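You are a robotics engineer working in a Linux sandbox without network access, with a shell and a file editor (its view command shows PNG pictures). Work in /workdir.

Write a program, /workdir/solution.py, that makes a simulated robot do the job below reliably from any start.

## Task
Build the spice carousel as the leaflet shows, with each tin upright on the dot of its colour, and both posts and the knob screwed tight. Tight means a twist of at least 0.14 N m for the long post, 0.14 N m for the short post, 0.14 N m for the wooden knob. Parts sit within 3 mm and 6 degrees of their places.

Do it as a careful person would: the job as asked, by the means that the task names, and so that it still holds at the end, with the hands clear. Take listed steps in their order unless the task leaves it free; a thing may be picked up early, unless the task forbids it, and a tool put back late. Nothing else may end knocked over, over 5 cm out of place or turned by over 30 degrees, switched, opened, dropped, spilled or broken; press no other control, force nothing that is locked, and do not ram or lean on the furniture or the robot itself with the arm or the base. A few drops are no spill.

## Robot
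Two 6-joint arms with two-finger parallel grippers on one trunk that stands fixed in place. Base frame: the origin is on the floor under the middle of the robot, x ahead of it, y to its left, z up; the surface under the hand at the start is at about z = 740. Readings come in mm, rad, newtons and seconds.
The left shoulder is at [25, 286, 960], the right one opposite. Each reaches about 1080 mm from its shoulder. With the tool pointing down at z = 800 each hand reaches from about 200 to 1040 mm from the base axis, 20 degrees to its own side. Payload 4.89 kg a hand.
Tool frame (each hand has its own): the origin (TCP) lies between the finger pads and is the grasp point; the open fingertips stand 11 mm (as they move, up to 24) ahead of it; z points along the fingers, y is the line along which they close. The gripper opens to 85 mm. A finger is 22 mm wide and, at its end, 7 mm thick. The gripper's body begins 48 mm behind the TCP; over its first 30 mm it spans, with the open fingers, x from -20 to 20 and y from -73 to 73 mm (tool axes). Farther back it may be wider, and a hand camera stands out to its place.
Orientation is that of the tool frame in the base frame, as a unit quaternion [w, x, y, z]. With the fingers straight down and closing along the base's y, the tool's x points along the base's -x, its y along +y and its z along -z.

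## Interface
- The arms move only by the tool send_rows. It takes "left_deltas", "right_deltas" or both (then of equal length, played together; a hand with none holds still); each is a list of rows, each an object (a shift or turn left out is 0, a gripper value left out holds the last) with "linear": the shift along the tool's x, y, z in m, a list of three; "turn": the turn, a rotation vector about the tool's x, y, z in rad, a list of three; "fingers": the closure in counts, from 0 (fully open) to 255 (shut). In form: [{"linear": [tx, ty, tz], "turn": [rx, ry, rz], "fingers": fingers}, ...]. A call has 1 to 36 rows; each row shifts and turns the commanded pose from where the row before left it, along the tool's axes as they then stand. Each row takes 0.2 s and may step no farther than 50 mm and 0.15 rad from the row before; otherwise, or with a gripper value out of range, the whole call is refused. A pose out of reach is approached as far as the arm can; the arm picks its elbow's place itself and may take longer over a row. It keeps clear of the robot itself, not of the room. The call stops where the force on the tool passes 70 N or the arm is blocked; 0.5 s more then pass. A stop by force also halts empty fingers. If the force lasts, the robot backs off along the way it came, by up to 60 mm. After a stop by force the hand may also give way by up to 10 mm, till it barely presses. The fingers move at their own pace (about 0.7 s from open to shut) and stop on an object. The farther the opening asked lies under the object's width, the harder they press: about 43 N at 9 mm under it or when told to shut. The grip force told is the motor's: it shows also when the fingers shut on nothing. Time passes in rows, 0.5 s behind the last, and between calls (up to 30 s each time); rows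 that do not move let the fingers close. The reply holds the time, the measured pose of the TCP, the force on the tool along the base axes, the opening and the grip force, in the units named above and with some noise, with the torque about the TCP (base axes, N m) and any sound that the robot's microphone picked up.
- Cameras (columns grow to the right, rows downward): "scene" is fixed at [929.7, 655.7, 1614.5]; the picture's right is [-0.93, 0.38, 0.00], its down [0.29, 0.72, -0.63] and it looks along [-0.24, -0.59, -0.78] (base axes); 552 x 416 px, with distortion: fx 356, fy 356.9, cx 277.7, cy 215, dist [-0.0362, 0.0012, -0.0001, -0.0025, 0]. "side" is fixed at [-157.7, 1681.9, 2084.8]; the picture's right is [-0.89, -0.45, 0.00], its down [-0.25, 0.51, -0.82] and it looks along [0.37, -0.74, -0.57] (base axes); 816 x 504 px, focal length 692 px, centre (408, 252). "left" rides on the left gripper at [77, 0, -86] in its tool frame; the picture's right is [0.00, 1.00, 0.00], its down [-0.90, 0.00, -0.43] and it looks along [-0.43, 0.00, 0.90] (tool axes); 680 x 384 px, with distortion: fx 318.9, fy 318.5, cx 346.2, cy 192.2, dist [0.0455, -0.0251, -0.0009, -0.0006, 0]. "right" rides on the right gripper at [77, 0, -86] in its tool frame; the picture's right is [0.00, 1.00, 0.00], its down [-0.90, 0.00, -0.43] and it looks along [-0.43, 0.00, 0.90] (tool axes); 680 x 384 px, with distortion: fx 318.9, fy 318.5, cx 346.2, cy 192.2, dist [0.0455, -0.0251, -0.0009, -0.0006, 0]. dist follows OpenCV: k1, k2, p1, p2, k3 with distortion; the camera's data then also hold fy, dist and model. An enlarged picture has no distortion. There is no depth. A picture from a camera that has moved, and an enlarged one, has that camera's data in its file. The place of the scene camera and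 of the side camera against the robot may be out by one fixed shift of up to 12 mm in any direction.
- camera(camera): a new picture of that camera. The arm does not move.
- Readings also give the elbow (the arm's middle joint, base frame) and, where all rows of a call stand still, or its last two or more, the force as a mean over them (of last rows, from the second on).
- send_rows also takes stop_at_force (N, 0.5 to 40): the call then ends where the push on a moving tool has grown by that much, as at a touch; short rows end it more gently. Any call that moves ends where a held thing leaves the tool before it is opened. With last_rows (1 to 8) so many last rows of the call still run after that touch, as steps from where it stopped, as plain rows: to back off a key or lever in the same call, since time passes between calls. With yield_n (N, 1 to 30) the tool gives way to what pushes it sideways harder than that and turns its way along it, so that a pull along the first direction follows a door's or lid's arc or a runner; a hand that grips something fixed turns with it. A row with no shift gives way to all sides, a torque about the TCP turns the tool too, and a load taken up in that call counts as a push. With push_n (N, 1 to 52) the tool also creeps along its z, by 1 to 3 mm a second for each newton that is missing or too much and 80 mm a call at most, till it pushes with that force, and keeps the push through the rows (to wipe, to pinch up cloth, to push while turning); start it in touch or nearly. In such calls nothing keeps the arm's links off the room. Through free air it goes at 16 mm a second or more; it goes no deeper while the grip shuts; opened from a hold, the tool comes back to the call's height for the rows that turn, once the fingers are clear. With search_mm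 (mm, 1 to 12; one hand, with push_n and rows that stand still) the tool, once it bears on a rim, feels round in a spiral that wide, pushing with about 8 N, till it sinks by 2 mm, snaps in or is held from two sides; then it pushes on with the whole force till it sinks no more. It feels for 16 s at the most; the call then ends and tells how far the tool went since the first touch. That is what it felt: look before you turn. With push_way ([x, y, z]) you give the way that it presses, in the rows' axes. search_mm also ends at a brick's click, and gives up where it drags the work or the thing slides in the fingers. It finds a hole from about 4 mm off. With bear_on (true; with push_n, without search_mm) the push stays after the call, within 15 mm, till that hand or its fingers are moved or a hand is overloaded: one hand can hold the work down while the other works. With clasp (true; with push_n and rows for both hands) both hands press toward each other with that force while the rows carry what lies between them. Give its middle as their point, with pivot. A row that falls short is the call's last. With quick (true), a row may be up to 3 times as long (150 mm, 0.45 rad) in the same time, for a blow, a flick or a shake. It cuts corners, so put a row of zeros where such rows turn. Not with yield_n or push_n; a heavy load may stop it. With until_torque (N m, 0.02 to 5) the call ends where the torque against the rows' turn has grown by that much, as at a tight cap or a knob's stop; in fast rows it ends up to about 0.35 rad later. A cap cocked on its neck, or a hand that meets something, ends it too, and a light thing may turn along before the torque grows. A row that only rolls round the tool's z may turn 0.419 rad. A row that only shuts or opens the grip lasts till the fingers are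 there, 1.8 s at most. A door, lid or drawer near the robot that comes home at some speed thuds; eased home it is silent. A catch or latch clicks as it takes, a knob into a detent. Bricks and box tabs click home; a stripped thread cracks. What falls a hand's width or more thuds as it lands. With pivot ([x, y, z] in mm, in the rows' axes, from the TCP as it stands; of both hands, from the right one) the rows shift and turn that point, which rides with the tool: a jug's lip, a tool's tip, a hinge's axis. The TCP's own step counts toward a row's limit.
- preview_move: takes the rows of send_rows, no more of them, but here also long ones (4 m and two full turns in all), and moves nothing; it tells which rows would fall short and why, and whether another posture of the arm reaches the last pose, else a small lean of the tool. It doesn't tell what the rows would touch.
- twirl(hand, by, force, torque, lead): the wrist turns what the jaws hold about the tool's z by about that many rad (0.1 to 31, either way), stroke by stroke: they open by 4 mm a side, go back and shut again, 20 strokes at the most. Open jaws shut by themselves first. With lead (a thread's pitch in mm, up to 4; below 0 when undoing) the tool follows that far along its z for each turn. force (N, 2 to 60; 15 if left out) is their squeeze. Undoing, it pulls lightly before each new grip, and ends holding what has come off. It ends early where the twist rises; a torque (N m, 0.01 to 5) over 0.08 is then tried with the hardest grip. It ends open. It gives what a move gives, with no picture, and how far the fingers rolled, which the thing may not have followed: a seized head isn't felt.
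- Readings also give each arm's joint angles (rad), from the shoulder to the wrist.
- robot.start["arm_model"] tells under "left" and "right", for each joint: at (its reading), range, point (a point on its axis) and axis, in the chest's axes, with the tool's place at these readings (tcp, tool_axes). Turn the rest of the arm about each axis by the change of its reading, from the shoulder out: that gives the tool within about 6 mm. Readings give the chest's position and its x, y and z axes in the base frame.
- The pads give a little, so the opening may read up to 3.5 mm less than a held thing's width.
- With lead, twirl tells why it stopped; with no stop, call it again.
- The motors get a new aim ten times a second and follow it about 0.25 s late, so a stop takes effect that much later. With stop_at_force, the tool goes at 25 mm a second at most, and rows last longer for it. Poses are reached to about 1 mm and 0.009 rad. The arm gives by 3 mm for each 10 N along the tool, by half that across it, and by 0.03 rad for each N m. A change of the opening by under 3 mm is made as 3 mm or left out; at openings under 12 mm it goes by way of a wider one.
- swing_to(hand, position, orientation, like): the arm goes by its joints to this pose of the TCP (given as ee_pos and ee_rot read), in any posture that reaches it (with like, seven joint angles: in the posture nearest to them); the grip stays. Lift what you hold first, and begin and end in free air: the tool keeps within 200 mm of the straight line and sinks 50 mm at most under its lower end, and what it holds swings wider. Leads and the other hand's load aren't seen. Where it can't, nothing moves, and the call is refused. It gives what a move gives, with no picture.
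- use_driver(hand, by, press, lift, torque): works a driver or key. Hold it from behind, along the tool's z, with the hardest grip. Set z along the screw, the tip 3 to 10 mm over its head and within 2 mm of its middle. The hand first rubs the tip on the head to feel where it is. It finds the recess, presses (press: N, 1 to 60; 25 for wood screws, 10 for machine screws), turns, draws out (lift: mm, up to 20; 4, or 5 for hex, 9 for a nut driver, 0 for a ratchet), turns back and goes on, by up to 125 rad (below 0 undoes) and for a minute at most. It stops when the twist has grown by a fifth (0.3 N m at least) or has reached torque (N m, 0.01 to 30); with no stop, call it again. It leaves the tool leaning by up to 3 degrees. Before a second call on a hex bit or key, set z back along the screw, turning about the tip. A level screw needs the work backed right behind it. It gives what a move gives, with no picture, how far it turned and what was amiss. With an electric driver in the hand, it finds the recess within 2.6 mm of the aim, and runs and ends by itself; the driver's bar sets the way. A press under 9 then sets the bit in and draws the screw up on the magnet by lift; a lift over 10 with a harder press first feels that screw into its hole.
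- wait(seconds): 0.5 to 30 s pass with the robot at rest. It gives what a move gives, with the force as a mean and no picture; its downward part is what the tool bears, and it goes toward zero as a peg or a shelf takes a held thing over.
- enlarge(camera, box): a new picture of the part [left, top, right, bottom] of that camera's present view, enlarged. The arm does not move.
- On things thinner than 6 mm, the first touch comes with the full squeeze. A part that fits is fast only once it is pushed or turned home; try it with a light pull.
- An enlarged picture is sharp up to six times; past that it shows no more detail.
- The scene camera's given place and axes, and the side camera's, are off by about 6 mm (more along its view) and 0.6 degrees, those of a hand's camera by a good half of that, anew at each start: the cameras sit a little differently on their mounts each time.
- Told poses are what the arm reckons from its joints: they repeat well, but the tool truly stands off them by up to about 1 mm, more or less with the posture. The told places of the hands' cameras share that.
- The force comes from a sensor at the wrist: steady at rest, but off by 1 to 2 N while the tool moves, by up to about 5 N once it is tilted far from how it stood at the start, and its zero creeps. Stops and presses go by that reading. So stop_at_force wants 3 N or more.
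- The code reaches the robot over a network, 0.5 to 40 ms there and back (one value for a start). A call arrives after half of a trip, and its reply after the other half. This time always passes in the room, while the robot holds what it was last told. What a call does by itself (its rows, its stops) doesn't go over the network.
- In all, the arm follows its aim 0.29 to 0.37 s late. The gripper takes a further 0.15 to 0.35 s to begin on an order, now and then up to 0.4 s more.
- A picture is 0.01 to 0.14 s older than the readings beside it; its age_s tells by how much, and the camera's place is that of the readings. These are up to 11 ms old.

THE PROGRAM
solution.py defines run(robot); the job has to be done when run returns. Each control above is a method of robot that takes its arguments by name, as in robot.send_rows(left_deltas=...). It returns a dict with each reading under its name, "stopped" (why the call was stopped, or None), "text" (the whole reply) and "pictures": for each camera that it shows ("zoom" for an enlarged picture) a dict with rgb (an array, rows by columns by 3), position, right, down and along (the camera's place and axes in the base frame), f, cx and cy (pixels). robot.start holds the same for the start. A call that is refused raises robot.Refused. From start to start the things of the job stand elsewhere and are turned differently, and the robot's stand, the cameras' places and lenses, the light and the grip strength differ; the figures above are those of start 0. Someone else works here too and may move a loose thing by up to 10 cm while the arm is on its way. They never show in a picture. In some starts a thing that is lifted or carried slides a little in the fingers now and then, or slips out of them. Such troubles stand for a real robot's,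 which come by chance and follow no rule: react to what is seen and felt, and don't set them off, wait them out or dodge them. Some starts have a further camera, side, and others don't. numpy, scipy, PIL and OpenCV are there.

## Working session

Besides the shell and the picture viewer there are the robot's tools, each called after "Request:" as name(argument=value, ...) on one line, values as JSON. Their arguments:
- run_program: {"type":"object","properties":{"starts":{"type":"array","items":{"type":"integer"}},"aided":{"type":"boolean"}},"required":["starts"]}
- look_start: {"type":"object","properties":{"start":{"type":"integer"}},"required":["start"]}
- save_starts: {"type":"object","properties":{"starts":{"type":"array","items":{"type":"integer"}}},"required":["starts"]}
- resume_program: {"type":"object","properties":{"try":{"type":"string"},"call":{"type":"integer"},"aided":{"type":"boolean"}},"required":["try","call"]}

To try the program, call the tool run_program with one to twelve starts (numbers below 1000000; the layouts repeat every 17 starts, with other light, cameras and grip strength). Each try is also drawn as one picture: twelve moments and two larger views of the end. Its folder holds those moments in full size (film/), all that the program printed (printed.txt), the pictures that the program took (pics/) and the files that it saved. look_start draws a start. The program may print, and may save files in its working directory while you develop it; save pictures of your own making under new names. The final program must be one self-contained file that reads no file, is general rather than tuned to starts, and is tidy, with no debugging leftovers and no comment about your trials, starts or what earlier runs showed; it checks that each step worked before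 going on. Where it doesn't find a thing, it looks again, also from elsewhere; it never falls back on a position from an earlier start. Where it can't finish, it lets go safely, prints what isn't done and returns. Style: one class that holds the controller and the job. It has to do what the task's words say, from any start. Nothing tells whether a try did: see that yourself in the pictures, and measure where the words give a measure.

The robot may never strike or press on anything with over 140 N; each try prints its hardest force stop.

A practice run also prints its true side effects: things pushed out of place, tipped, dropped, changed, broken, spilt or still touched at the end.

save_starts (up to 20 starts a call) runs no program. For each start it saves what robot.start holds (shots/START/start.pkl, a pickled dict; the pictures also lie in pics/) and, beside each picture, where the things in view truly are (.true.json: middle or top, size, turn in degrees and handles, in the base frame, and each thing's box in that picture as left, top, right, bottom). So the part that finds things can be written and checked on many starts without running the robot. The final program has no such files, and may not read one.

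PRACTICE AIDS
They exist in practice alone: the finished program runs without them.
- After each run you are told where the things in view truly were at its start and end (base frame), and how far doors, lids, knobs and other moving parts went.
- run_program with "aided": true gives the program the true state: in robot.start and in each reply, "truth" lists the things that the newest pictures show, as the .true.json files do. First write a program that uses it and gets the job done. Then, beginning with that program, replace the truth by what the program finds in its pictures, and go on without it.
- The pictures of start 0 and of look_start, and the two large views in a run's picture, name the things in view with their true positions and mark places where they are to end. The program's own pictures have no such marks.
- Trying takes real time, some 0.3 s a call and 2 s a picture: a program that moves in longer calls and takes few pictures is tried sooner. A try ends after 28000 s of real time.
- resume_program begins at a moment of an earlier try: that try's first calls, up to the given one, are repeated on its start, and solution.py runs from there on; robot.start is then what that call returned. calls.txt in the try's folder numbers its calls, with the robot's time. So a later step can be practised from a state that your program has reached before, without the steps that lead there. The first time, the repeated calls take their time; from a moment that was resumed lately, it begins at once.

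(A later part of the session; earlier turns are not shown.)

```bash
cd /workdir && cat src/p_job.py src/z_run.py devruns/base.py devruns/r3.py build.py summ.sh
```

```text
    # Handling

    def glide(self, hand, goal, step, **options):
        """Moves a tool in a straight line and tells why that was stopped, if it was."""
        return self.send(hand, leg(self.arms[hand], self.tool(hand), goal, step), still=2, **options)

    def rise(self, hand, by):
        """Lifts a hand straight up, unless something holds it back."""
        tool = self.tool(hand)
        return self.glide(hand, self.raised(hand, tool, tool[2, 3] + by), 5, stop_at_force=25)

    def grasps(self, hand, width):
        return abs(self.width(hand) + 1.5 - width) < 3.5

    def reach_for(self, hand, part, take):
        """Brings the open fingers down round a part, after a last look at it."""
        self.set_fingers(hand, take.opening)
        self.travel(hand, shifted(take.tool, 35 * Z))
        view = self.picture(hand, middle(part), extent(part.kind))
        self.note('hover', part=part, views=[view])
        if agreement([part], [view], self.parts, 1.5) < 0.3:
            raise Trouble(f'the {title(part.name)} has been moved', part)
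        if self.glide(hand, take.tool, 3, stop_at_force=5):
            raise Trouble(f'the fingers met something at the {title(part.name)}', part)
        self.settle(hand, take.tool)

    def pick(self, part, move):
        """Takes a part and lifts it clear."""
        hand, width = move.hand, move.grip.width
        self.reach_for(hand, part, move.take)
        self.set_fingers(hand, width - SQUEEZE)
        self.note('closed', hand=hand)
        part.seen_by = None
        if not self.grasps(hand, width):
            self.set_fingers(hand, move.take.opening)
            raise Trouble(f'the fingers did not close on the {title(part.name)}', part)
        held = centred(part.kind, np.linalg.inv(self.tool(hand)) @ part.pose)
        self.load = Record(part=part, hand=hand, width=width, pose=held, origin=part.pose)
        self.rise(hand, 35)
        if not self.grasps(hand, width):
            raise Trouble(f'the {title(part.name)} has slipped out of the fingers')

    def measure_load(self):
        """Measures how the part sits in the fingers."""
        load = self.load
        hand, part, tool = load.hand, load.part, self.tool(load.hand)
        part.pose = tool @ load.pose
        if not self.grasps(hand, load.width):
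            raise Trouble(f'the {title(part.name)} has slipped out of the fingers')
        view = self.picture(hand, middle(part), extent(part.kind))
        x, y, z = tool[:3, :3].T
        slid = variations(part, lattice(x, z, (14, 18), 1.5), np.outer(np.arange(-5, 6) * 0.05, y))
        tries = [Record(kind=part.kind, pose=part.pose)] + peaks(part.kind, slid, likeness(part.kind, [view], slid, 1), 8, 3, 0.995)
        for attempt in tries:
            fit([attempt], [view], (2, 1.5, 1, 0.7, 0.5), (2, 0.6, 2, 0.004, 0.05, 0.004 if is_round(part.kind) else 0.05), tool[:3, :3])
            attempt.score = agreement([attempt], [view], (), 0.5)
        best = max(tries, key=lambda attempt: attempt.score + 0.05 * (attempt is tries[0]))
        self.note('load', part=part, tries=[tries[0], best], views=[view], tool=tool)
        part.pose, load.pose = best.pose, np.linalg.inv(tool) @ best.pose

    def way_down(self, goal, lift):
        """How the held part is set down at a goal."""
        load = self.load
        return self.leaving(load.hand, load.part, Record(pose=np.linalg.inv(load.pose), width=load.width), goal, lift)

    def carry_over(self, goal, lift):
        """Carries the held part over a goal; gives the tool pose that sets it there and the opening that lets it go."""
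        load, way = self.load, self.way_down(goal, lift)
        if np.isinf(way.cost):
            raise Trouble(f'the {title(load.part.name)} cannot be set down as it is held')
        self.travel(load.hand, shifted(way.tool, lift * Z))
        aim = way.tool @ load.pose
        self.measure_load()
        return aim @ np.linalg.inv(load.pose), way.opening

    def let_go(self, opening, lift):
        """Opens the fingers and lifts the hand off the part."""
        load, self.load = self.load, None
        load.part.pose = self.tool(load.hand) @ load.pose
        self.set_fingers(load.hand, opening)
        self.rise(load.hand, lift)

    def set_down(self, goal):
        """Sets the held part down on the table or a board."""
        hand = self.load.hand
        tool, opening = self.carry_over(goal, 30)
        if self.glide(hand, shifted(tool, 7 * Z), 3, stop_at_force=5):
            raise Trouble(f'there is something under the {title(self.load.part.name)}')
        self.glide(hand, shifted(tool, -6 * Z), 1, stop_at_force=4)
        self.note('down', hand=hand, tool=tool)
        self.let_go(opening, 35)

    def recheck(self, mate):
        """Makes sure that the mate has stayed. A carrier blocks its own hand's view, so the other hand watches for it."""
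        hand, poses, before = self.load.hand, [part.pose for part in self.built], mate.pose
        own = is_round(self.load.part.kind)
        view = self.picture(hand) if own else self.picture(HANDS[1 - HANDS.index(hand)], middle(mate), extent(mate.kind))
        score = self.measure_mate(mate, [view], *(((2, 1.5, 1, 0.7), 1) if own else ((4, 3, 2, 1.5), 2)))
        self.note('mate', part=mate, before=before, score=score, views=[view])
        if score < 0.35 or np.linalg.norm((mate.pose - before)[:2, 3]) > 6:
            raise Trouble(f'the {mate.kind} has been moved')
        for part, pose in zip(self.built, [] if own else poses):
            part.pose = pose

    def insert(self, tool, depth):
        """Lowers the held part till the tool is within a depth of its goal and the part bears; if it sticks, it feels round."""
        hand, name, above, force = self.load.hand, title(self.load.part.name), np.inf, 5
        for _ in range(9):
            stopped = self.glide(hand, shifted(tool, -9 * Z), 1.5, stop_at_force=force)
            self.note('insert', hand=hand, tool=tool)
            if not stopped or not self.grasps(hand, self.load.width):
                raise Trouble(f'the {name} found nothing to rest on')
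            before, above, force = above, self.tool(hand)[2, 3] - tool[2, 3], 8
            if above < depth:
                return
            if above > before - 1.5:
                self.send(hand, self.tool(hand)[None], still=4, push_n=10, search_mm=4, push_way=(-self.tool(hand)[2, :3]).tolist())
                self.note('search', hand=hand, tool=tool)
                tool, above, force = shifted(tool, (self.tool(hand) - tool)[:3, 3] * [1, 1, 0]), np.inf, 5
        raise Trouble(f'the {name} does not go home')

    def twirl(self, hand, kind):
        """Runs what is between the fingers down its thread."""
        left = 2 * np.pi * (SCREWED[kind] + 0.75)
        for _ in range(5):
            left -= self.call('twirl', hand=hand, by=left, lead=THREAD.pitch, force=15, torque=0.06)['fingers rolled']
            self.note('twirl', rolled=self.now['fingers rolled'], why=self.now['stopped'], f=self.now[hand + '_ft_force'])
            if self.now['stopped'] or left < 0.5:
                return

    def fit_part(self, mate, height):
        """Brings the held part to its seat."""
        hand, part = self.load.hand, self.load.part
        seat, lift = seat_of(part.name, mate, height), HOLDS[part.kind].entry + 14
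        tool, opening = self.carry_over(seat, lift)
        held = self.load.pose
        if part.kind in SCREWED and (abs(held[0, 2]) > 0.045 or abs(held[0, 3] - held[2, 3] * held[0, 2] / held[2, 2]) > 2):
            raise Trouble(f'the {part.name} has slid askew in the fingers')
        self.recheck(mate)
        tool = shifted(tool, (seat_of(part.name, mate, height) - seat)[:3, 3])
        self.glide(hand, shifted(tool, (lift - 8) * Z), 4)
        self.settle(hand, shifted(tool, (lift - 8) * Z))
        self.insert(tool, 2.5 + THREAD.pitch * SCREWED.get(part.kind, 0))
        if part.kind in SCREWED:
            self.twirl(hand, part.kind)
        self.let_go(opening, lift)
        part.pose, part.mate, part.seen_by, part.sure = levelled(part), mate, hand, False
        self.built.append(part)

    def wrench(self, hand, count):
        """The force on a tool at rest and the torque about the vertical, as the mean of so many readings."""
        readings = [dict(self.call('wait', seconds=0.5)) for _ in range(count)]
        return np.mean([[*now[hand + '_mean force'], now[hand + '_torque'][2]] for now in readings], 0)

    def tighten(self, part):
        """Turns a screwed part in small steps, giving way to side forces, till its twist is well over what is asked."""
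        hand = part.seen_by
        take, grip = min(((self.taking(hand, part, grip, part.pose), grip) for grip in grips(part.kind) if grip.lean == 0),
                         key=lambda pair: pair[0].cost + pair[1].cost)
        if np.isinf(take.cost):
            raise Trouble(f'the {hand} hand cannot reach the {part.name}')
        self.reach_for(hand, part, take)
        for _ in range(3):
            zero, felt = self.wrench(hand, 5), [np.zeros(4)]
            self.set_fingers(hand, grip.width - SQUEEZE)
            tight = False
            while len(felt) < 26 and not tight:
                tool = self.tool(hand)
                turned = about(frame(np.eye(3), tool[:3, 3]), -0.03) @ tool
                self.send(hand, shifted(turned, 0.08 * felt[-1][:3])[None], still=1)
                felt.append(self.wrench(hand, 2) - zero)
                tight = felt[-1][3] + felt[-2][3] > 2 * THREAD.aim or felt[-1][3] > 1.4 * THREAD.aim
            self.note('twists', t=np.round(felt, 2)[:, 3], force=np.linalg.norm(np.array(felt)[:, :3], axis=1).max().round(1))
            tight = tight or np.mean(felt[-6:], 0)[3] > THREAD.least
            if not tight:
                self.twirl(hand, part.kind)
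            self.set_fingers(hand, take.opening)
            if tight:
                return self.rise(hand, 35)
            self.glide(hand, take.tool, 10)
        raise Trouble(f'the {part.name} does not come tight')

    # The job

    def check_mate(self, hand, mate):
        """Measures the foot or a carrier from close by."""
        near = self.close_views(hand, mate)
        before = mate.pose
        self.find_mate(mate, near, 9)
        score = self.measure_mate(mate, near, (3, 2, 1.5, 1, 0.7, 0.5))
        self.note('mate', part=mate, before=before, score=score, views=near)
        if score < 0.35:
            raise Trouble(f'the {mate.kind} is not where it was')
        mate.seen_by = hand
        return near

    def verify(self, part, height):
        """Makes sure that a part sits in its place."""
        hand = part.seen_by = part.seen_by or min(HANDS, key=lambda hand: np.linalg.norm(self.arms[hand].base - middle(part)))
        near = self.check_mate(hand, part.mate) if is_round(part.kind) else self.close_views(hand, part)
        seat, before = seat_of(part.name, part.mate, height), part.pose
        fit([part], near, (3, 2, 1.5, 1, 0.7, 0.5), (2, 2, 3, 0.02, 0.02, 0.05), others=self.parts)
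        score, off = agreement([part], near, self.parts, 0.7), (part.pose - seat)[:3, 3]
        self.note('verify', part=part, before=before, score=score, seat=seat, views=near)
        if score < 0.3 or np.hypot(*off[:2]) > 6 or abs(off[2]) > 6 or angle(part.pose[:3, 2], Z) > 0.1:
            self.built.remove(part)
            raise Trouble(f'the {title(part.name)} does not sit in its place')
        part.pose, part.sure = part.pose if part.kind == 'tin' else levelled(part), True

    def bring(self, name, mate, height):
        """Brings a part to its seat, by way of free spots if need be."""
        loose = [part for part in self.parts if part.name == name and part not in self.built]
        if not loose:
            raise Trouble(f'the {title(name)} is not in sight')
        part = min(loose, key=lambda part: np.linalg.norm(middle(part) - middle(mate)))
        moves = 0
        for _ in range(14):
            move = self.plan(part, seat_of(name, mate, height), moves)
            self.note('plan', part=part, move=move)
            if move.direct and mate.seen_by != move.hand:
                self.check_mate(move.hand, mate)
            if part.seen_by != move.hand:
                self.inspect(move.hand, part)
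                continue
            self.pick(part, move)
            if move.direct:
                return self.fit_part(mate, height)
            self.set_down(move.goal)
            moves += 1
        raise Trouble(f'the {title(name)} could not be brought to its place')

    def do_step(self, number):
        """Does what is left of one of the leaflet's steps."""
        name, mate, height = STEPS[number]
        if len(self.built) < number + 2:
            self.bring(name, next(part for part in self.built if part.name == mate), height)
        self.verify(self.built[-1], height)
        if name in SCREWED:
            self.tighten(self.built[-1])

    def free_hands(self):
        """Sets down what a hand still holds, and lifts the hand clear."""
        load = self.load
        if load and not self.grasps(load.hand, load.width):
            self.parts.remove(load.part)
            self.load = load = None
        if self.busy:
            self.rise(self.busy, 70)
        if load:
            self.measure_load()
            goals = [pose for _, pose in self.rests(load.part)[:12]] + [load.origin]
            goals = [goal for goal in goals if np.isfinite(self.way_down(goal, 30).cost)]
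            if not goals:
                raise Trouble(f'there is no free spot for the {title(load.part.name)}')
            self.set_down(goals[self.setbacks % 2 % len(goals)])

    def persist(self, number):
        """Does a step; after trouble it frees the hands, finds everything anew and tries again."""
        for attempt in range(7):
            try:
                if attempt or not self.built:
                    self.free_hands()
                    self.survey()
                return self.do_step(number)
            except Trouble as trouble:
                why, *lost = trouble.args
                self.note('trouble', why=why)
                self.setbacks += 1
                self.parts = [part for part in self.parts if part in self.built or part not in lost]
        raise Trouble(why)

    def withdraw(self):
        """Lets go of anything that is still held, on whatever is below it if need be, and draws both hands back."""
        with suppress(Trouble):
            self.free_hands()
        with suppress(Trouble):
            if self.load:
                hand, tool = self.load.hand, self.tool(self.load.hand)
                self.glide(hand, shifted(tool, (self.level - tool[2, 3]) * Z), 5, stop_at_force=4)
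                self.let_go(self.load.width + 10, 60)
        for hand in HANDS:
            with suppress(Trouble):
                self.park(hand)

    def build(self):
        """Follows the leaflet and tells how far it got."""
        for number in range(len(STEPS)):
            try:
                self.persist(number)
            except Trouble as trouble:
                print(f'Stopped: {trouble.args[0]}. Not done:', ', '.join(title(step[0]) for step in STEPS[number:]))
                break
        else:
            print('The carousel is built, and both posts and the knob are tight.')
        self.withdraw()


def run(robot):
    Carousel(robot).build()


import pickle, time, os, sys, traceback
np.set_printoptions(precision=2, suppress=True, linewidth=200)
def pack(c, v):
    return dict(rgb=v.rgb.astype(np.uint8), told=v.told, f=v.f, centre=v.centre, tool=v.tool, width=v.width, white=v.white,
                hand='left' if v.mount is c.mounts['left'] else 'right')
def plain(c, o):
    if isinstance(o, Record):
        if hasattr(o, 'rgb'): return pack(c, o)
        return {k: plain(c, v) for k, v in vars(o).items() if k not in ('mate', 'views')}
    if isinstance(o, (list, tuple)): return [plain(c, v) for v in o]
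    if isinstance(o, dict): return {k: plain(c, v) for k, v in o.items()}
    return o
class Counter:
    def __init__(self, robot): self.r, self.n, self.start, self.Refused = robot, 0, robot.start, robot.Refused
    def __getattr__(self, k):
        def f(**a):
            self.n += 1
            return getattr(self.r, k)(**a)
        return f
def diff(a, b, axes=np.eye(3)):
    return '%s %.1fdeg' % (((middle(Record(kind=a.kind, pose=b)) - middle(a)) @ axes).round(1), np.degrees(angle(a.pose[:3, 2], b[:3, 2])))
class Dev(Carousel):
    k = 0
    keep = ('inspect', 'load', 'mate', 'hover', 'verify', 'label')
    def say(self, *a): print('[%d %.0fs]' % (self.robot.n, self.now['t']), *a, file=open('log.txt', 'a'), flush=True)
    def note(self, what, **d):
        D = Record(**d); self.k += 1; hand = d.get('hand')
        if what == 'plan': self.say('plan', D.part.name, D.move.hand, D.move.grip.name, 'direct' if D.move.direct else D.move.goal[:3, 3], 'cost %.1f open %.0f room %.1f' % (D.move.cost, D.move.take.opening, D.move.take.room))
        elif what == 'inspect': self.say(' inspect', D.part.name, diff(D.part, D.best.pose), 'score %.2f' % D.best.score, 'at', middle(D.best), 'az %.3f' % D.best.pose[2, 2])
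        elif what == 'hover':
            t = Record(kind=D.part.kind, pose=D.part.pose); fit([t], D.views, (2, 1.5, 1, .7, .5), (2, 2, .3, .002, .002, .002), others=[p for p in self.parts if p is not D.part])
            self.say(' hover %.2f' % agreement([D.part], D.views, self.parts, 1.5), diff(D.part, t.pose))
        elif what == 'closed': self.say(' closed w %.1f grip %.0f' % (self.width(hand), self.now[hand + '_grip_force']), 'F', self.now[hand + '_ft_force'])
        elif what == 'load': self.say(' load', *['%s s%.2f |' % (diff(D.part, t.pose, D.tool[:3, :3]), t.score) for t in D.tries])
        elif what == 'mate': self.say(' mate', D.part.name, (D.part.pose - D.before)[:3, 3], 'yaw %.1f' % np.degrees(rotvec(D.part.pose[:3, :3] @ D.before[:3, :3].T)[2]), 'score %.2f' % D.score, 'at', D.part.pose[:3, 3])
        elif what == 'found':
            if D.found: self.say(' found', *['%s %.2f %s %.2f;' % (p.name, p.score, middle(p).round(), p.pose[2, 2]) for p in D.found])
        elif what == 'verify': self.say(' verify', D.part.name, 'moved', diff(D.part, D.before), 'off seat', (D.part.pose - D.seat)[:3, 3], 'tilt %.1f' % np.degrees(angle(D.part.pose[:3, 2], Z)), 'score %.2f' % D.score)
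        elif what == 'label': self.say(' label', D.side)
        elif what == 'stayed': pass
        elif 'tool' in d: self.say(' ' + what, (self.tool(hand) - D.tool)[:3, 3], 'F', self.now[hand + '_ft_force'], 'T', self.now[hand + '_torque'], 'w', self.width(hand), (self.now['stopped'] or '')[:90])
        else: self.say(what, d)
        if what in self.keep:
            pickle.dump(plain(self, dict(d, what=what, mounts=self.mounts, parts=self.parts, fixtures=self.fixtures)), open('n%03d_%s.pkl' % (self.k, what), 'wb'))
    def save(self, tag):
        idx = lambda p: None if p is None else self.parts.index(p)
        st = dict(parts=[dict(plain(self, p), mate=idx(getattr(p, 'mate', None))) for p in self.parts], built=[idx(p) for p in self.built], fixtures=plain(self, self.fixtures),
                  mounts=self.mounts, offsets=self.offsets, arms=plain(self, self.arms), lenses=plain(self, self.lenses), tours=self.tours, unread=self.unread, busy=self.busy, n=self.robot.n, k=self.k,
                  load=self.load and dict(vars(self.load), part=idx(self.load.part)))
        pickle.dump(st, open('state_%s.pkl' % tag, 'wb')); self.say('saved', tag)
    def persist(self, i):
        super().persist(i); self.save(str(i + 1))
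        if self.setbacks > 7: raise Trouble('too many setbacks')
    @classmethod
    def restore(cls, robot, f):
        st = pickle.load(open(f, 'rb')); c = cls.__new__(cls); c.robot, c.now = Counter(robot), dict(robot.start); c.robot.n = st['n']; c.k = st['k']
        c.parts = [Record(**p) for p in st['parts']]
        for p in c.parts: p.mate = None if p.mate is None else c.parts[p.mate]
        c.built = [c.parts[i] for i in st['built']]; c.fixtures = [Record(**p) for p in st['fixtures']]; c.mounts = st['mounts']; c.offsets = st['offsets']
        c.arms = {h: Record(**a) for h, a in st['arms'].items()}; c.level = 740.; c.tours = st['tours']; c.unread = st['unread']; c.busy = st['busy']; c.setbacks = 0
        c.lenses = {h: Record(**l, mount=c.mounts[h], size=np.array(l['rgb'].shape[1::-1])) for h, l in st['lenses'].items()}
        c.load = st['load'] and Record(**dict(st['load'], part=c.parts[st['load']['part']]))
        return c
def run(robot):
    c = Dev(Counter(robot)); t = time.time()
    try: c.build()
    except Exception: c.say(traceback.format_exc())
    c.say('done', len(c.built), time.time() - t, time.process_time())
import glob,sys
# build.py [devfile]  -> solution.py
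s=''.join(open(f).read() for f in sorted(glob.glob('/workdir/src/[a-y]_*.py')))
s+=''.join(open(f).read() for f in sys.argv[1:]) if len(sys.argv)>1 else open('/workdir/src/z_run.py').read()
compile(s,'solution.py','exec')
open('/workdir/solution.py','w').write(s)
#!/bin/bash
# summ.sh NNN : troubles of each try
for d in runs/$1_*; do s=${d##*start}; echo "== $d layout $((s%17)): $(tail -1 $d/printed.txt | cut -c1-110)"; grep -E "trouble|Error|done|search" $d/log.txt | sed "s/{'why': //" | cut -c1-${2:-130}; done
```

```bash
cd /workdir && cat src/b_vision.py src/c_detect.py
```

```text
def make_view(picture, tool, width, mount):
    """A picture with its camera; mount is the camera's correction (shift and turn), shared by all views of a hand."""
    axes = np.column_stack([picture['right'], picture['down'], picture['along']])
    rgb = picture['rgb'].astype(np.float32)
    smooth = cv2.GaussianBlur(np.sqrt(rgb + 12) * 22, (0, 0), 1.0)
    du, dv = (cv2.Sobel(smooth, cv2.CV_32F, *order, ksize=3, scale=1 / 8) for order in ((1, 0), (0, 1)))
    noise = max(0.35, float(np.percentile(np.sqrt(np.sum(du * du + dv * dv, 2)), 35)))
    uu, vv, uv = (np.sum(a * b, 2) for a, b in ((du, du), (dv, dv), (du, dv)))
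    steep = np.sqrt(uu + vv)
    sharp = np.maximum(steep - np.sqrt(sum(np.sum(cv2.GaussianBlur(d, (0, 0), 3) ** 2, 2) for d in (du, dv))) - noise / 2, 0) ** 2
    sharp /= cv2.dilate(sharp, np.ones((3, 3))) + (noise + 0.6) ** 2
    grain = np.dstack([vv - uu, -2 * uv]) * (sharp / (uu + vv + 1e-6))[..., None]
    pixels = rgb[::4, ::4].reshape(-1, 3)
    low, high = np.percentile(pixels.min(1), (70, 92))
    white = pixels[(pixels.min(1) >= low) & (pixels.min(1) <= high)].mean(0)
    return Record(rgb=rgb, white=white, grain=grain, du=du, dv=dv, noise=noise, f=picture['f'], tool=tool, width=width, mount=mount,
                  centre=np.array([picture['cx'], picture['cy']]) - 0.5, size=np.array(rgb.shape[1::-1]),
                  told=frame(Rotation.from_matrix(axes).as_matrix(), picture['position']))


def camera(view):
    return view.told @ frame(turn(view.mount[3:]), view.mount[:3])


def project(view, points):
    """Pixels and depths of points."""
    pose = camera(view)
    local = (points - pose[:3, 3]) @ pose[:3, :3]
    depth = np.maximum(local[..., 2], 1.0)
    return view.centre + view.f * local[..., :2] / depth[..., None], depth


def sample(image, pixels):
    """The image at pixels given as rows by columns by 2."""
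    return cv2.remap(image, np.asarray(pixels, np.float32), None, cv2.INTER_LINEAR, borderMode=cv2.BORDER_CONSTANT)


def in_sight(view, points, blockers):
    """Which points lie in the picture and are hidden neither by the fingers nor by the cylinders."""
    pixels, eye = project(view, points)[0], camera(view)[:3, 3]
    seen = np.all((pixels > 3) & (pixels < view.size - 4), axis=1)
    for low, high in finger_boxes(view.width):
        seen &= ~box_hides(view.tool, low, high, points, eye)
    if len(blockers) and seen.any():
        seen[seen] = ~drums_hide(blockers, points[seen], eye)
    return seen


def edges_of(part, view, others=()):
    """The visible edge points of a part with their pixels, their normals in the picture and their mm per pixel."""
    points, tangents, probes = outline(part, camera(view)[:3, 3])
    seen = in_sight(view, probes, drums([part, *(other for other in others if other is not part)]))
    points, tangents = points[seen], tangents[seen]
    pixels, depth = project(view, points)
    along = unit(project(view, points + 0.1 * tangents)[0] - pixels)
    return Record(points=points, tangents=tangents, pixels=pixels, normals=along[:, ::-1] * [1, -1], scale=depth / view.f)


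def match(view, edges, span):
    """For each edge point the offset (pixels) to the likeliest edge within about span mm, and its strength (0 to 1)."""
    spread = np.maximum(span / edges.scale, 1.2)[:, None]
    reach = int(min(np.ceil(1.6 * spread.max()) + 1, 40))
    steps = np.arange(-reach, reach + 1)
    pixels = edges.pixels[:, None] + steps[:, None] * edges.normals[:, None]
    du, dv = sample(view.du, pixels), sample(view.dv, pixels)
    nu, nv = edges.normals[:, None, :1], edges.normals[:, None, 1:]
    across, along = np.linalg.norm(nu * du + nv * dv, axis=2), np.linalg.norm(nu * dv - nv * du, axis=2)
    before, here, after = across[:, :-2], across[:, 1:-1], across[:, 2:]
    clean = np.maximum(here - 1.5 * along[:, 1:-1] - 0.5 * view.noise, 0) * (here >= before) * (here > after)
    strength = clean / (clean + 2 * view.noise)
    offset = steps[1:-1] + np.clip(0.5 * (before - after) / np.minimum(before - 2 * here + after, -1e-6), -0.5, 0.5)
    best = np.argmax(strength * clean ** 0.25 * np.exp(-0.5 * (offset / spread) ** 2), axis=1)[:, None]
    return np.take_along_axis(offset, best, 1)[:, 0], np.take_along_axis(strength, best, 1)[:, 0]


def fit(parts, views, spans, leeway, axes=np.eye(3), others=(), mount=None, joined=False):
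    """Moves the parts till their edges lie on those in the views.

    spans: the search width (mm) of each round; leeway: how far a part may be off along and about the axes;
    mount: a camera correction to be fitted together with them; joined: they move as one body.
    """
    slots = [0 if joined else index for index in range(len(parts))]
    count = 6 * (slots[-1] + 1)
    prior = np.concatenate([np.tile(leeway, count // 6), [5, 5, 7, 0.012, 0.012, 0.012]]) ** -2.0
    moved = np.zeros(count + 6)
    moved[count:] = 0 if mount is None else mount
    for span in spans:
        blocks, centres = [], [middle(part) for part in parts]
        for slot, part in zip(slots, parts):
            for view in views:
                edges = edges_of(part, view, others)
                if len(edges.points) < 6:
                    continue
                offset, strength = match(view, edges, span)
                eye = camera(view)
                local = (edges.points - eye[:3, 3]) @ eye[:3, :3]
                pull = np.column_stack([edges.normals, -np.sum(edges.normals * local[:, :2], 1) / local[:, 2]])
                world = pull @ eye[:3, :3].T
                rows = np.zeros((len(offset), count + 6))
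                rows[:, 6 * slot:6 * slot + 6] = np.hstack([world @ axes, np.cross(edges.points - centres[slot], world) @ axes])
                if view.mount is mount:
                    rows[:, count:] = -np.hstack([pull, np.cross(local, pull)])
                blur = np.hypot(0.5 * edges.scale, 0.12)
                blocks.append((rows, offset * edges.scale, strength / blur ** 2 / 4, np.maximum(blur, span / 3)))
        if not blocks:
            return
        rows, miss, weight, width = (np.concatenate(column) for column in zip(*blocks))
        step = np.zeros(count + 6)
        for tighten in (3.0, 1.5, 1.0):
            trust = weight / (1 + ((miss - rows @ step) / (tighten * width)) ** 2) ** 2
            step = np.linalg.solve(rows.T @ (rows * trust[:, None]) + np.diag(prior), rows.T @ (trust * miss) - prior * moved)
        moved += step
        for slot, part in zip(slots, parts):
            shift, twist = step[6 * slot:6 * slot + 6].reshape(2, 3)
            centre, spin = centres[slot], turn(axes @ twist)
            part.pose = frame(spin @ part.pose[:3, :3], centre + axes @ shift + spin @ (part.pose[:3, 3] - centre))
        if mount is not None:
            mount += step[count:]


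def agreement(parts, views, others=(), span=0.7):
    """How well (0 to 1) the views bear out the parts' visible edges."""
    scores = [np.zeros(4)]
    for part, view in product(parts, views):
        edges = edges_of(part, view, others)
        if len(edges.points) >= 6:
            offset, strength = match(view, edges, span)
            scores.append(strength * np.exp(-0.5 * (offset / np.maximum(span / edges.scale, 1.0)) ** 2))
    return float(np.concatenate(scores).mean())


def uncovered(view, things):
    """A mask of the pixels that show neither the fingers nor these things; of a board, only its edges count."""
    hulls = [apply(view.tool, list(product(*zip(low, high)))) for low, high in finger_boxes(view.width)]
    for row in drums(things):
        rim = circle(0, row[7] + 2.5, 20)[0] @ swing(Z, row[3:6]).T + row[:3]
        hulls.append(np.vstack([rim - 2 * row[3:6], rim + (row[6] + 2) * row[3:6]]))
    for thing in things:
        edges = [apply(thing.pose, points) for points, _ in straight_edges(thing.kind, 6)]
        if thing.kind == 'leaflet':
            edges = [np.vstack(edges + [edge * [1, 1, 0] + thing.pose[2, 3] * Z for edge in edges])]
        if thing.kind == 'table edge':
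            edges = [apply(thing.pose, lattice(X, Y, (500, 1000), 50) + 497 * X)]
        hulls += [np.vstack([edge + shift for shift in (3 * X, -3 * X, 3 * Y, -3 * Y, -BOARD_HEIGHT * Z)]) for edge in edges]
    mask = np.ones(view.rgb.shape[:2], np.float32)
    for hull in hulls:
        pixels, depth = project(view, hull)
        if np.any(depth > 10):
            cv2.fillConvexPoly(mask, cv2.convexHull(np.round(pixels[depth > 10]).astype(np.int32)), 0)
    return mask


@lru_cache(None)
def sketch(kind, polar):
    """A few points and tangents of a thing's edges in its own frame, as seen from so far off its axis toward its x."""
    part = Record(kind=kind, pose=np.eye(4))
    eye = middle(part) + 350 * np.array([np.sin(polar), 0, np.cos(polar)])
    points, tangents, probes = outline(part, eye)
    seen = np.flatnonzero(~drums_hide(drums([part]), probes, eye))
    some = seen[np.linspace(0, len(seen) - 1, 40 if is_round(kind) else 80).astype(int)]
    return points[some].astype(np.float32), tangents[some].astype(np.float32)


def likeness(kind, views, poses, tolerance, others=()):
    """For each pose of a thing: how much its edges run along edges of the views that the other things do not explain."""
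    total, count = np.zeros(len(poses)), np.full(len(poses), 0.7)
    for view in views:
        local = np.linalg.inv(camera(view)) @ poses
        centres = apply(local, length(kind) / 2 * Z)
        inside = np.all(np.abs(view.centre + view.f * centres[:, :2] / np.maximum(centres[:, 2:], 1) - view.size / 2)
                        < view.size / 2 + (10 if is_round(kind) else 200), axis=1)
        if not inside.any():
            continue
        free, blur = uncovered(view, others), max(tolerance * view.f / np.median(centres[inside, 2]), 0.7)
        field = cv2.GaussianBlur(view.grain * free[..., None], (0, 0), blur) * np.hypot(blur, 1.2)
        field = np.dstack([field / np.sqrt(np.sum(field * field, 2, keepdims=True) + 0.4), free])
        polars = np.zeros(len(poses))
        if is_round(kind):
            eyes = -np.einsum('nij,ni->nj', local[:, :3, :3], centres)
            local[:, :3, :3] = local[:, :3, :3] @ turn(np.outer(np.arctan2(eyes[:, 1], eyes[:, 0]), Z))
            polars = np.round(angle(eyes, Z) / 0.25) * 0.25
        for polar in np.unique(polars[inside]):
            group = np.flatnonzero(inside & (polars == polar))
            for some in np.array_split(group, len(group) // 4000 + 1):
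                rows = local[some, :3].astype(np.float32)
                (x, y, z), (dx, dy, dz) = (np.swapaxes(rows[:, :, :3], 0, 1) @ part.T for part in sketch(kind, polar))
                z = np.maximum(z + rows[:, 2, 3:], 1)
                u, v = (x + rows[:, 0, 3:]) / z, (y + rows[:, 1, 3:]) / z
                du, dv = dx - u * dz, dy - v * dz
                seen = sample(field, np.dstack([u, v]) * np.float32(view.f) + view.centre.astype(np.float32))
                total[some] += np.mean((seen[..., 0] * (du * du - dv * dv) + seen[..., 1] * 2 * du * dv) / (du * du + dv * dv + 0.05), 1)
                count[some] += np.sqrt(seen[..., 2].mean(1))
    return total / count


def search(part, views, poses, tolerance, others=()):
    """Moves a part to the likeliest of these poses."""
    part.pose = poses[np.argmax(likeness(part.kind, views, poses, tolerance, others))]


def variations(part, shifts, turns):
    """The poses of a part under every combination of these shifts and of these turns about its middle."""
    spins, centre = turn(np.reshape(turns, (-1, 3))), middle(part)
    turned = frame(spins @ part.pose[:3, :3], centre + spins @ (part.pose[:3, 3] - centre))
    return shifted(turned[:, None], np.reshape(shifts, (1, -1, 3))).reshape(-1, 4, 4)


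def lattice(first, second, reach, step):
    """Shifts on a grid along two directions; reach gives how far it goes either way along each."""
    a, b = (step * np.arange(-(r // step), r // step + 1) for r in reach)
    return (a[:, None, None] * first + b[None, :, None] * second).reshape(-1, 3)


def stances(kind):
    """The ways in which a part may rest: its poses with its middle over the origin."""
    if not is_round(kind):
        return frame(turn(np.outer(np.arange(0, 2 * np.pi / len(pockets(kind)), 0.15), Z)), 0 * Z)
    rots = [np.eye(3)]
    if kind in ROLLING:
        yaws = np.arange(0, np.pi if kind == 'tin' else 2 * np.pi, np.pi / (18 if kind == 'long post' else 12))
        rots += [turn(yaw * Z) @ turn((np.pi / 2 + tilt) * Y) for yaw in yaws for tilt in ((0,) if length(kind) > 100 else (-0.3, 0, 0.3))]
    return frame(rots, -length(kind) / 2 * np.array(rots)[:, :, 2])


def ground_height(fixtures, points):
    """The height of the table or the board under these points."""
    on_board = [np.all(np.abs((points - board.pose[:3, 3]) @ board.pose[:3, :2]) < np.array(SHAPES[board.kind].size) / 2, -1)
                for board in fixtures[:2]]
    return fixtures[0].pose[2, 3] + BOARD_HEIGHT * np.any(on_board, 0)


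def rested(kind, poses, fixtures):
    """The poses raised or lowered till the part just touches the table or a board."""
    axis = poses[:, :3, 2]
    down = unit(axis * axis[:, 2:] - Z + 1e-6 * X)
    gaps = []
    for (low, high, radius), out in product(SHAPES[kind].drums, (down, 0 * down, -down)):
        for z in np.linspace(low, high, int((high - low) / 15) + 2):
            points = poses[:, :3, 3] + z * axis + radius * out
            gaps.append(points[:, 2] - ground_height(fixtures, points))
    return shifted(poses, -np.outer(np.min(gaps, 0), Z))


def busy_spots(kind, views, spots, known):
    """Those spots round which most views show edges that the known things do not explain."""
    total, count = np.zeros(len(spots)), np.full(len(spots), 0.3)
    for view in views:
        free = uncovered(view, known)
        pixels, depth = project(view, spots + min(girth(kind), length(kind) / 2) * Z)
        size = int(2.6 * girth(kind) * view.f / np.median(depth)) + 3
        edges = cv2.blur((np.linalg.norm(view.grain, axis=2) > 0.5) * free, (size, size)) * size
        seen = sample(np.dstack([np.minimum(edges, 1.5) * free, free]), pixels[:, None])[:, 0]
        total, count = total + seen[:, 0], count + seen[:, 1]
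    return spots[total > 0.9 * count]


def peaks(kind, poses, scores, count, apart, parallel):
    """Parts at the best poses that lie so far apart, or whose axes have less than this dot product."""
    found, centres, scores = [], apply(poses, length(kind) / 2 * Z), scores.copy()
    while len(found) < count and scores.max(initial=0) > 0:
        best = np.argmax(scores)
        found.append(Record(kind=kind, pose=poses[best], score=scores[best]))
        dots = poses[:, :3, 2] @ poses[best, :3, 2]
        scores[((dots if parallel > 0.9 else np.abs(dots)) > parallel) & (np.linalg.norm(centres - centres[best], axis=1) < apart)] = 0
    return found


def guesses(kind, views, spots, known, fixtures, count):
    """So many distinct parts of this kind that may rest on the spots, the likeliest first."""
    spots = busy_spots(kind, views, spots, known + fixtures)
    spots = spots[np.all(drum_distance(drums(known), spots + 4 * Z) > 0.4 * girth(kind), axis=1)]
    poses = rested(kind, shifted(stances(kind)[:, None], spots).reshape(-1, 4, 4), fixtures)
    return peaks(kind, poses, likeness(kind, views, poses, 3.5, known + fixtures), count, min(girth(kind) + 2, 25), 0.7)


def home_in(part, views, known, fixtures, spans):
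    """Takes a rough guess of a loose part to the pose that fits best; a lying part may rest aslant and either way round."""
    axis, lying = part.pose[:3, 2], abs(part.pose[2, 2]) < 0.8
    if lying:
        side = unit(np.cross(Z, axis))
        turns = lattice(side, Z, (0.41, 0.31), 0.1) + np.arcsin(axis[2]) * side
        ways = [variations(way, lattice(np.cross(side, Z), side, (15, 9), 3), turns) for way in (part, reversed_part(part))]
    else:
        turns = lattice(X, Y, (0.3, 0.3), 0.1) + rotvec(swing(axis, np.sign(axis[2]) * Z))
        ways = [variations(part, lattice(X, Y, (4, 4), 2), turns if is_round(part.kind) else np.outer(np.arange(-3, 4) / 30, Z))]
    poses = rested(part.kind, np.concatenate(ways), fixtures)
    tries = peaks(part.kind, poses, likeness(part.kind, views, poses, 1.8, known + fixtures), 10 if lying else 1, 5, 0.98)
    for attempt in tries:
        fit([attempt], views, spans, (3, 3, 2, 0.07, 0.07, 0.07), others=known)
        attempt.score = agreement([attempt], views, known, spans[-1])
    best = max(tries, key=lambda attempt: attempt.score, default=Record(pose=part.pose, score=0))
    part.pose, part.score = best.pose, best.score


def reversed_part(part):
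    """The part with its ends swapped."""
    body = max(high for _, high, radius in SHAPES[part.kind].drums if radius > 9)
    return Record(kind=part.kind, pose=part.pose @ frame(turn(np.pi * X), body * Z))


def find_boards(views, area, level):
    """The two boards, as the rectangles of their sizes that are much browner just inside than just outside."""
    cell = 2 * CELL
    xs, ys = np.arange(area[0], area[1], cell), np.arange(area[2], area[3], cell)
    points = np.stack(np.meshgrid(xs, ys, [level + BOARD_HEIGHT], indexing='ij'), -1)[:, :, 0]
    brown = known = 0
    for view in views:
        rgb = sample(view.rgb / view.white, project(view, points)[0])
        seen = in_sight(view, points.reshape(-1, 3), ()).reshape(points.shape[:2]) & (rgb.max(-1) > 0.35)
        brown, known = brown + seen * np.clip((rgb[..., 0] - rgb[..., 2]) / (rgb[..., 0] + rgb[..., 2] + 0.3), 0, 0.2), known + seen
    brown, known = (brown / np.maximum(known, 1)).astype(np.float32), (known > 0).astype(np.float32)
    grid = np.stack(np.meshgrid(*[cell * np.arange(-60, 61)] * 2, [0], indexing='ij'), -1)[:, :, 0]
    yaws, kinds, scores = np.radians(np.arange(-9, 10, 3)), ('carrier board', 'tin board'), []
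    for kind, yaw in product(kinds, yaws):
        out = np.max(np.abs(grid @ turn(yaw * Z))[..., :2] - np.array(SHAPES[kind].size) / 2, -1)
        means = []
        for band in ((out < -2) & (out > -16), (out > 2) & (out < 16)):
            total, share = (cv2.filter2D(image, -1, band / band.sum(), borderType=cv2.BORDER_CONSTANT) for image in (brown, known))
            means.append(total / np.maximum(share, 0.6))
        scores.append(means[0] - means[1])
    scores, points = np.reshape(scores, (2, len(yaws), -1)), points.reshape(-1, 3)
    first = points[scores.max((0, 1)).argmax()]
    near = np.linalg.norm(points - first, axis=1) < 280
    scores = max((scores * np.array(sides)[:, None] for sides in ((near, ~near), (~near, near))), key=lambda s: s.max((1, 2)).sum())
    boards = []
    for kind, score in zip(kinds, scores):
        yaw, at = np.unravel_index(score.argmax(), score.shape)
        if score.max() > 0.04:
            boards.append(Record(kind=kind, pose=frame(turn(yaws[yaw] * Z), points[at] - BOARD_HEIGHT * Z)))
    return boards


def shade(views, points, normals, blockers):
    """The usual colour of these surface points against the table's."""
    samples = [np.zeros((0, 3))]
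    for view in views:
        seen = in_sight(view, points, blockers) & (np.sum(unit(camera(view)[:3, 3] - points) * normals, 1) > 0.7)
        if seen.any():
            samples.append(sample(view.rgb, project(view, points[seen])[0][None])[0] / view.white)
    samples = np.concatenate(samples)
    return np.median(samples, 0) if len(samples) > 3 else np.full(3, np.nan)


def tin_shade(tin, views, others):
    """The colour of a tin where it faces upward, clear of its label."""
    rim = circle(0, 1, 16)[0]
    points = apply(tin.pose, np.vstack([22 * rim + 11 * Z, 22 * rim + 59 * Z, 12 * rim, 12 * rim + 70 * Z]))
    normals = np.vstack([rim, rim, 0 * rim - Z, 0 * rim + Z]) @ tin.pose[:3, :3].T
    up = normals[:, 2] > 0.6
    return shade(views, points[up], normals[up], drums(other for other in others if other is not tin))


def colour_gap(seen, colour):
    """How unlike a shade is to one of the tins' colours; brightness counts for little."""
    ratio = np.log((seen + 0.08) / (np.array(TINTS[colour]) + 0.08))
    return np.nan_to_num(np.linalg.norm(ratio - 0.5 * ratio.mean()), nan=0.5)


def tin_names(tins, views, known):
    """The colours of some tins, out of those that the known parts leave over."""
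    colours = [colour for colour in TINTS if all(part.name != colour for part in known)]
    shades = [tin_shade(tin, views, known + tins) for tin in tins]
    gaps = np.reshape([[colour_gap(seen, colour) for colour in colours] for seen in shades], (len(tins), len(colours)))
    return [colours[index] for index in linear_sum_assignment(gaps)[1]]


def dot_gaps(carrier, tins, views):
    """For each pocket of a carrier: how unlike its dot, or the top of the tin in it, is to the colour that belongs there."""
    gaps, filled = [], [tin.name for tin in tins]
    for colour, centre in zip(SHAPES[carrier.kind].colours, apply(carrier.pose, pockets(carrier.kind))):
        points = circle(centre + length('tin') * (colour in filled) * Z, 8, 8)[0]
        gaps.append(colour_gap(shade(views, points, Z, drums(tins)), colour))
    return np.array(gaps)


def carry(parts, move):
    for part in parts:
        part.pose = move @ part.pose


def about(pose, by):
    """The move that turns things by an angle about the z axis of a pose."""
    return pose @ frame(turn(by * Z), 0 * Z) @ np.linalg.inv(pose)


def match_dots(carrier, tins, views):
    """Turns a carrier with its tins by whole pockets till the colours are where the views show them."""
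    count, gaps = len(pockets(carrier.kind)), []
    move = about(carrier.pose, 2 * np.pi / count)
    for _ in range(count):
        gaps.append(np.sum(dot_gaps(carrier, tins, views)))
        carry([carrier, *tins], move)
    carry([carrier, *tins], np.linalg.matrix_power(move, int(np.argmin(gaps))))


def levelled(part):
    """A part's pose with its axis set vertical."""
    axis = part.pose[:3, 2]
    return variations(part, 0 * Z, rotvec(swing(axis, np.sign(axis[2]) * Z)))[0]


def extent(kind):
    """The radius of a ball round a part's middle that holds it with room to spare."""
    return np.hypot(girth(kind), length(kind) / 2) + 15


def centred(kind, pose):
    """A part's pose in the tool frame once the fingers have set it square and midway between them."""
    part, axis = Record(kind=kind, pose=pose), pose[:3, 2]
    part.pose = variations(part, 0 * Z, rotvec(swing(axis, unit(axis * ([0, 1, 0] if abs(axis[1]) > 0.7 else [1, 0, 1])))))[0]
    return shifted(part.pose, -middle(part) * Y)


def seat_of(name, mate, height):
    """The pose in which a part belongs: on its dot, or so high on its mate's axis."""
    at = pockets(mate.kind)[SHAPES[mate.kind].colours.index(name)] * [1, 1, 0] if name in TINTS else 0 * Z
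    return frame(np.eye(3), apply(mate.pose, at) + height * Z)


def label_side(tin, views, others):
    """1 if a tin's label lies nearer to the end taken for its top, as it should, -1 if nearer to the other, 0 if unseen."""
    axis, heights = tin.pose[:3, 2], np.arange(-20, 20.1, 0.5)
    arc, marks = np.arange(-1.1, 1.1, 0.025)[:, None, None], np.zeros(len(heights))
    for view in views:
        ray = camera(view)[:3, 3] - middle(tin)
        if abs(unit(ray) @ axis) < 0.65:
            side = unit(np.cross(axis, ray))
            points = middle(tin) + heights[:, None] * axis + 21.6 * (np.cos(arc) * np.cross(side, axis) + np.sin(arc) * side)
            seen = in_sight(view, points.reshape(-1, 3), drums(others)).reshape(points.shape[:2]).all(1)
            skin = np.log(sample(view.rgb, project(view, points)[0]).mean(2) + 10)
            marks += np.sum(np.abs(skin - cv2.GaussianBlur(skin, (0, 0), 2))[seen] > 0.05, 0) * (np.abs(heights) < 14.5)
    lead = marks @ heights / (marks.sum() + 300)
    return np.sign(lead) * (abs(lead) > 1.1)


def title(name):
    return name + ' tin' if name in TINTS else name
```

```bash
cd /workdir && ls runs | tail -20; ./summ.sh 022 110; cat dev.py | head -70; cat t17.py
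```

```text
020_start3
020_start9
021_start100
021_start102
021_start103
021_start104
021_start105
021_start106
022_start120
022_start122
022_start123
022_start124
022_start125
022_start126
022_start127
022_start128
022_start132
022_start133
022_start134
022_start135
== runs/022_start120 layout 1: 
== runs/022_start122 layout 3: 
== runs/022_start123 layout 4: Stopped: the fingers met something at the short post. Not done: short post, beige tin, grey tin, brown tin, te
[482 1171s] trouble 'the fingers met something at the short post'}
[533 1319s] trouble 'the fingers met something at the short post'}
[585 1464s] trouble 'the fingers met something at the short post'}
[636 1609s] trouble 'the fingers met something at the short post'}
[687 1757s] trouble 'the fingers met something at the short post'}
[739 1899s] trouble 'the fingers met something at the short post'}
[790 2043s] trouble 'the fingers met something at the short post'}
[795 2060s] done 13 2066.0044763088226 397.130720065
== runs/022_start124 layout 5: Stopped: too many setbacks. Not done: pink tin, knob
[362 913s] trouble 'the yellow tin is not where it was seen'}
[680 1710s] trouble 'the grey tin has slipped out of the fingers'}
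[770 1922s] trouble 'the brown tin has slipped out of the fingers'}
[892 2215s] trouble 'the right hand has no clear way'}
[894 2220s] trouble 'the right hand has no clear way'}
[896 2224s] trouble 'the right hand has no clear way'}
[898 2229s] trouble 'the right hand has no clear way'}
[900 2234s] trouble 'the right hand has no clear way'}
[978 2448s]  search [-1.73  3.79  0.99] F [2.6, -4.1, 8.1] T [-0.09, -0.14, 0.15] w 44.1 
[989 2478s] done 19 2442.215106487274 296.066879613
== runs/022_start125 layout 6: 
== runs/022_start126 layout 7: 
== runs/022_start127 layout 8: Stopped: the fingers did not close on the red tin. Not done: red tin, ring, small carrier, short post, beige t
[378 960s] trouble 'the yellow tin has slipped out of the fingers'}
[468 1192s] trouble 'the fingers did not close on the red tin'}
[530 1367s] trouble 'the fingers did not close on the red tin'}
[592 1539s] trouble 'the fingers did not close on the red tin'}
[661 1739s] trouble 'the fingers did not close on the red tin'}
[723 1913s] trouble 'the fingers did not close on the red tin'}
[792 2114s] trouble 'the fingers did not close on the red tin'}
[861 2310s] trouble 'the fingers did not close on the red tin'}
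[866 2327s] done 10 2248.458307504654 346.294731527
== runs/022_start128 layout 9: 
== runs/022_start132 layout 13: Stopped: the right hand has no clear way. Not done: blue tin, green tin, yellow tin, red tin, ring, small carr
[193 540s] trouble 'the white tin is not where it was seen'}
[336 890s] trouble 'the right hand has no clear way'}
[337 895s] trouble 'the right hand has no clear way'}
[338 899s] trouble 'the right hand has no clear way'}
[339 904s] trouble 'the right hand has no clear way'}
[340 908s] trouble 'the right hand has no clear way'}
[341 913s] trouble 'the right hand has no clear way'}
[342 917s] trouble 'the right hand has no clear way'}
[343 922s] done 7 1178.3748812675476 130.68840051
== runs/022_start133 layout 14: 
== runs/022_start134 layout 15: 
== runs/022_start135 layout 16: 
import json,cv2,numpy as np,glob,os
from PIL import Image
def load_src(files=None):
    g={}
    open('/workdir/_all.py','w').write(''.join(open(f).read() for f in sorted(glob.glob('/workdir/src/[a-y]_*.py'))))
    exec(compile(open('/workdir/_all.py').read(),'/workdir/_all.py','exec'),g)
    return g
G=load_src(); globals().update({k:v for k,v in G.items() if not k.startswith('__')})
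np.set_printoptions(precision=2,suppress=True,linewidth=160)
def loadview(f,mount=None,width=85.):
    f=f.replace('.png','')
    d=json.load(open(f+'.json')); d['rgb']=np.array(Image.open(f+'.png').convert('RGB'))
    if 'dist' in d:
        K=np.array([[d['f'],0,d['cx']-.5],[0,d['fy'],d['cy']-.5],[0,0,1]]); K2=K.copy(); K2[1,1]=d['f']
        d['rgb']=cv2.undistort(d['rgb'],K,np.array(d['dist']),None,K2)
    Rc=np.column_stack([d['right'],d['down'],d['along']])
    s,c=0.431,0.9024
    M=np.column_stack([[0,1,0],[-c,0,-s],[-s,0,c]])
    Rt=Rc@M.T
    return make_view(d,frame(Rt,np.array(d['position'])-Rt@[77.5,0,-85.5]),width,np.zeros(6) if mount is None else mount)
def P(kind,base,axis=(0,0,1),yaw=0,**k):
    return Record(kind=kind,name=kind,pose=frame(swing(Z,unit(np.array(axis,float)))@turn(yaw*Z),base),**k)
def draw(view,parts,others=(),sc=1,col=(0,255,0)):
    im=view.rgb[:,:,::-1].astype(np.uint8).copy()
    if sc!=1: im=cv2.resize(im,None,fx=sc,fy=sc,interpolation=cv2.INTER_CUBIC)
    for p in parts:
        e=edges_of(p,view,others)
        for u in e.pixels: cv2.circle(im,tuple(int(x) for x in ((u+.5)*sc-.5)*8),8,col,-1,cv2.LINE_AA,3)
    return im
def grid(ims,cols,out='/workdir/m1.png'):
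    H=max(i.shape[0] for i in ims);W=max(i.shape[1] for i in ims)
    ims=[cv2.copyMakeBorder(i,0,H-i.shape[0],0,W-i.shape[1],0) for i in ims]
    while len(ims)%cols: ims.append(ims[0]*0)
    cv2.imwrite(out,np.vstack([np.hstack(ims[i:i+cols]) for i in range(0,len(ims),cols)]))
def ground(view,uv,z):
    c=camera(view); d=c[:3,:3]@np.append((np.array(uv,float)-view.centre)/view.f,1)
    return c[:3,3]+d*(z-c[2,3])/d[2]
def plane(view,o,ex,ey,xs,ys):
    pts=np.array(o)+xs[None,:,None]*ex+ys[:,None,None]*ey
    return sample(view.rgb,project(view,pts)[0])[:,:,::-1].astype(np.uint8).copy()
import pickle
OFF={0:(0,0),1:(-50,200),2:(50,100),3:(-100,150),4:(-150,150),5:(0,50),6:(-100,0),7:(0,100),8:(-150,0),9:(-50,150),10:(-50,100),11:(-50,150),12:(-100,50),13:(-150,100),14:(-50,150),15:(50,200),16:(-100,50)}
def unpack(ds,mounts):
    return [make_view(dict(rgb=d['rgb'],right=d['told'][:3,0],down=d['told'][:3,1],along=d['told'][:3,2],position=d['told'][:3,3],f=d['f'],cx=d['centre'][0]+.5,cy=d['centre'][1]+.5),d['tool'],d['width'],mounts[d['hand']]) for d in ds]
def loadsurvey(f):
    d=pickle.load(open(f,'rb')); m={h:np.zeros(6) for h in HANDS}
    return Record(mounts=m,leaf=unpack(d['leaf'],m),views=unpack(d['views'],m),fixtures=[Record(kind=k,pose=p) for k,p in d['fixtures']])
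def loadnote(f,mounts=None):
    d=pickle.load(open(f,'rb')); mounts=mounts or d['mounts']
    def conv(o):
        if isinstance(o,dict) and 'rgb' in o:
            v=unpack([o],mounts)[0]; v.white=o['white']; return v
        if isinstance(o,dict) and 'pose' in o: return Record(**o)
        if isinstance(o,list): return [conv(x) for x in o]
        return o
    return Record(**{k:conv(v) for k,v in d.items()})
from dev import *
import sys
exec(open('devruns/base.py').read())
class R: 
    start={}; Refused=Exception
c=Dev.restore(R,'runs/021_start100/state_18.pkl')
knob=[p for p in c.parts if p.name=='knob'][0]; mate=[p for p in c.built if p.name=='small carrier'][0]
seat=seat_of('knob',mate,87.8); print(knob.pose[:3,3],seat[:3,3])
for pos in (knob.pose[:3,3],[826.7,17,749]):
    knob.pose=frame(np.eye(3),pos)
    for h in HANDS:
        for g in grips('knob')[:3]:
            t=c.taking(h,knob,g); l=c.leaving(h,knob,g,seat,26); print(h,g.name,'%.1f take %.1f leave %.1f'%(g.cost,t.cost,l.cost),posture(c.arms[h],frame(DOWN,np.array(pos)+60*Z)).spare)
print(c.rests(knob,['left']))grep: runs/022_start120/log.txt: No such file or directory
grep: runs/022_start128/log.txt: No such file or directory
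grep: runs/022_start134/log.txt: No such file or directory
grep: runs/022_start135/log.txt: No such file or directory
```

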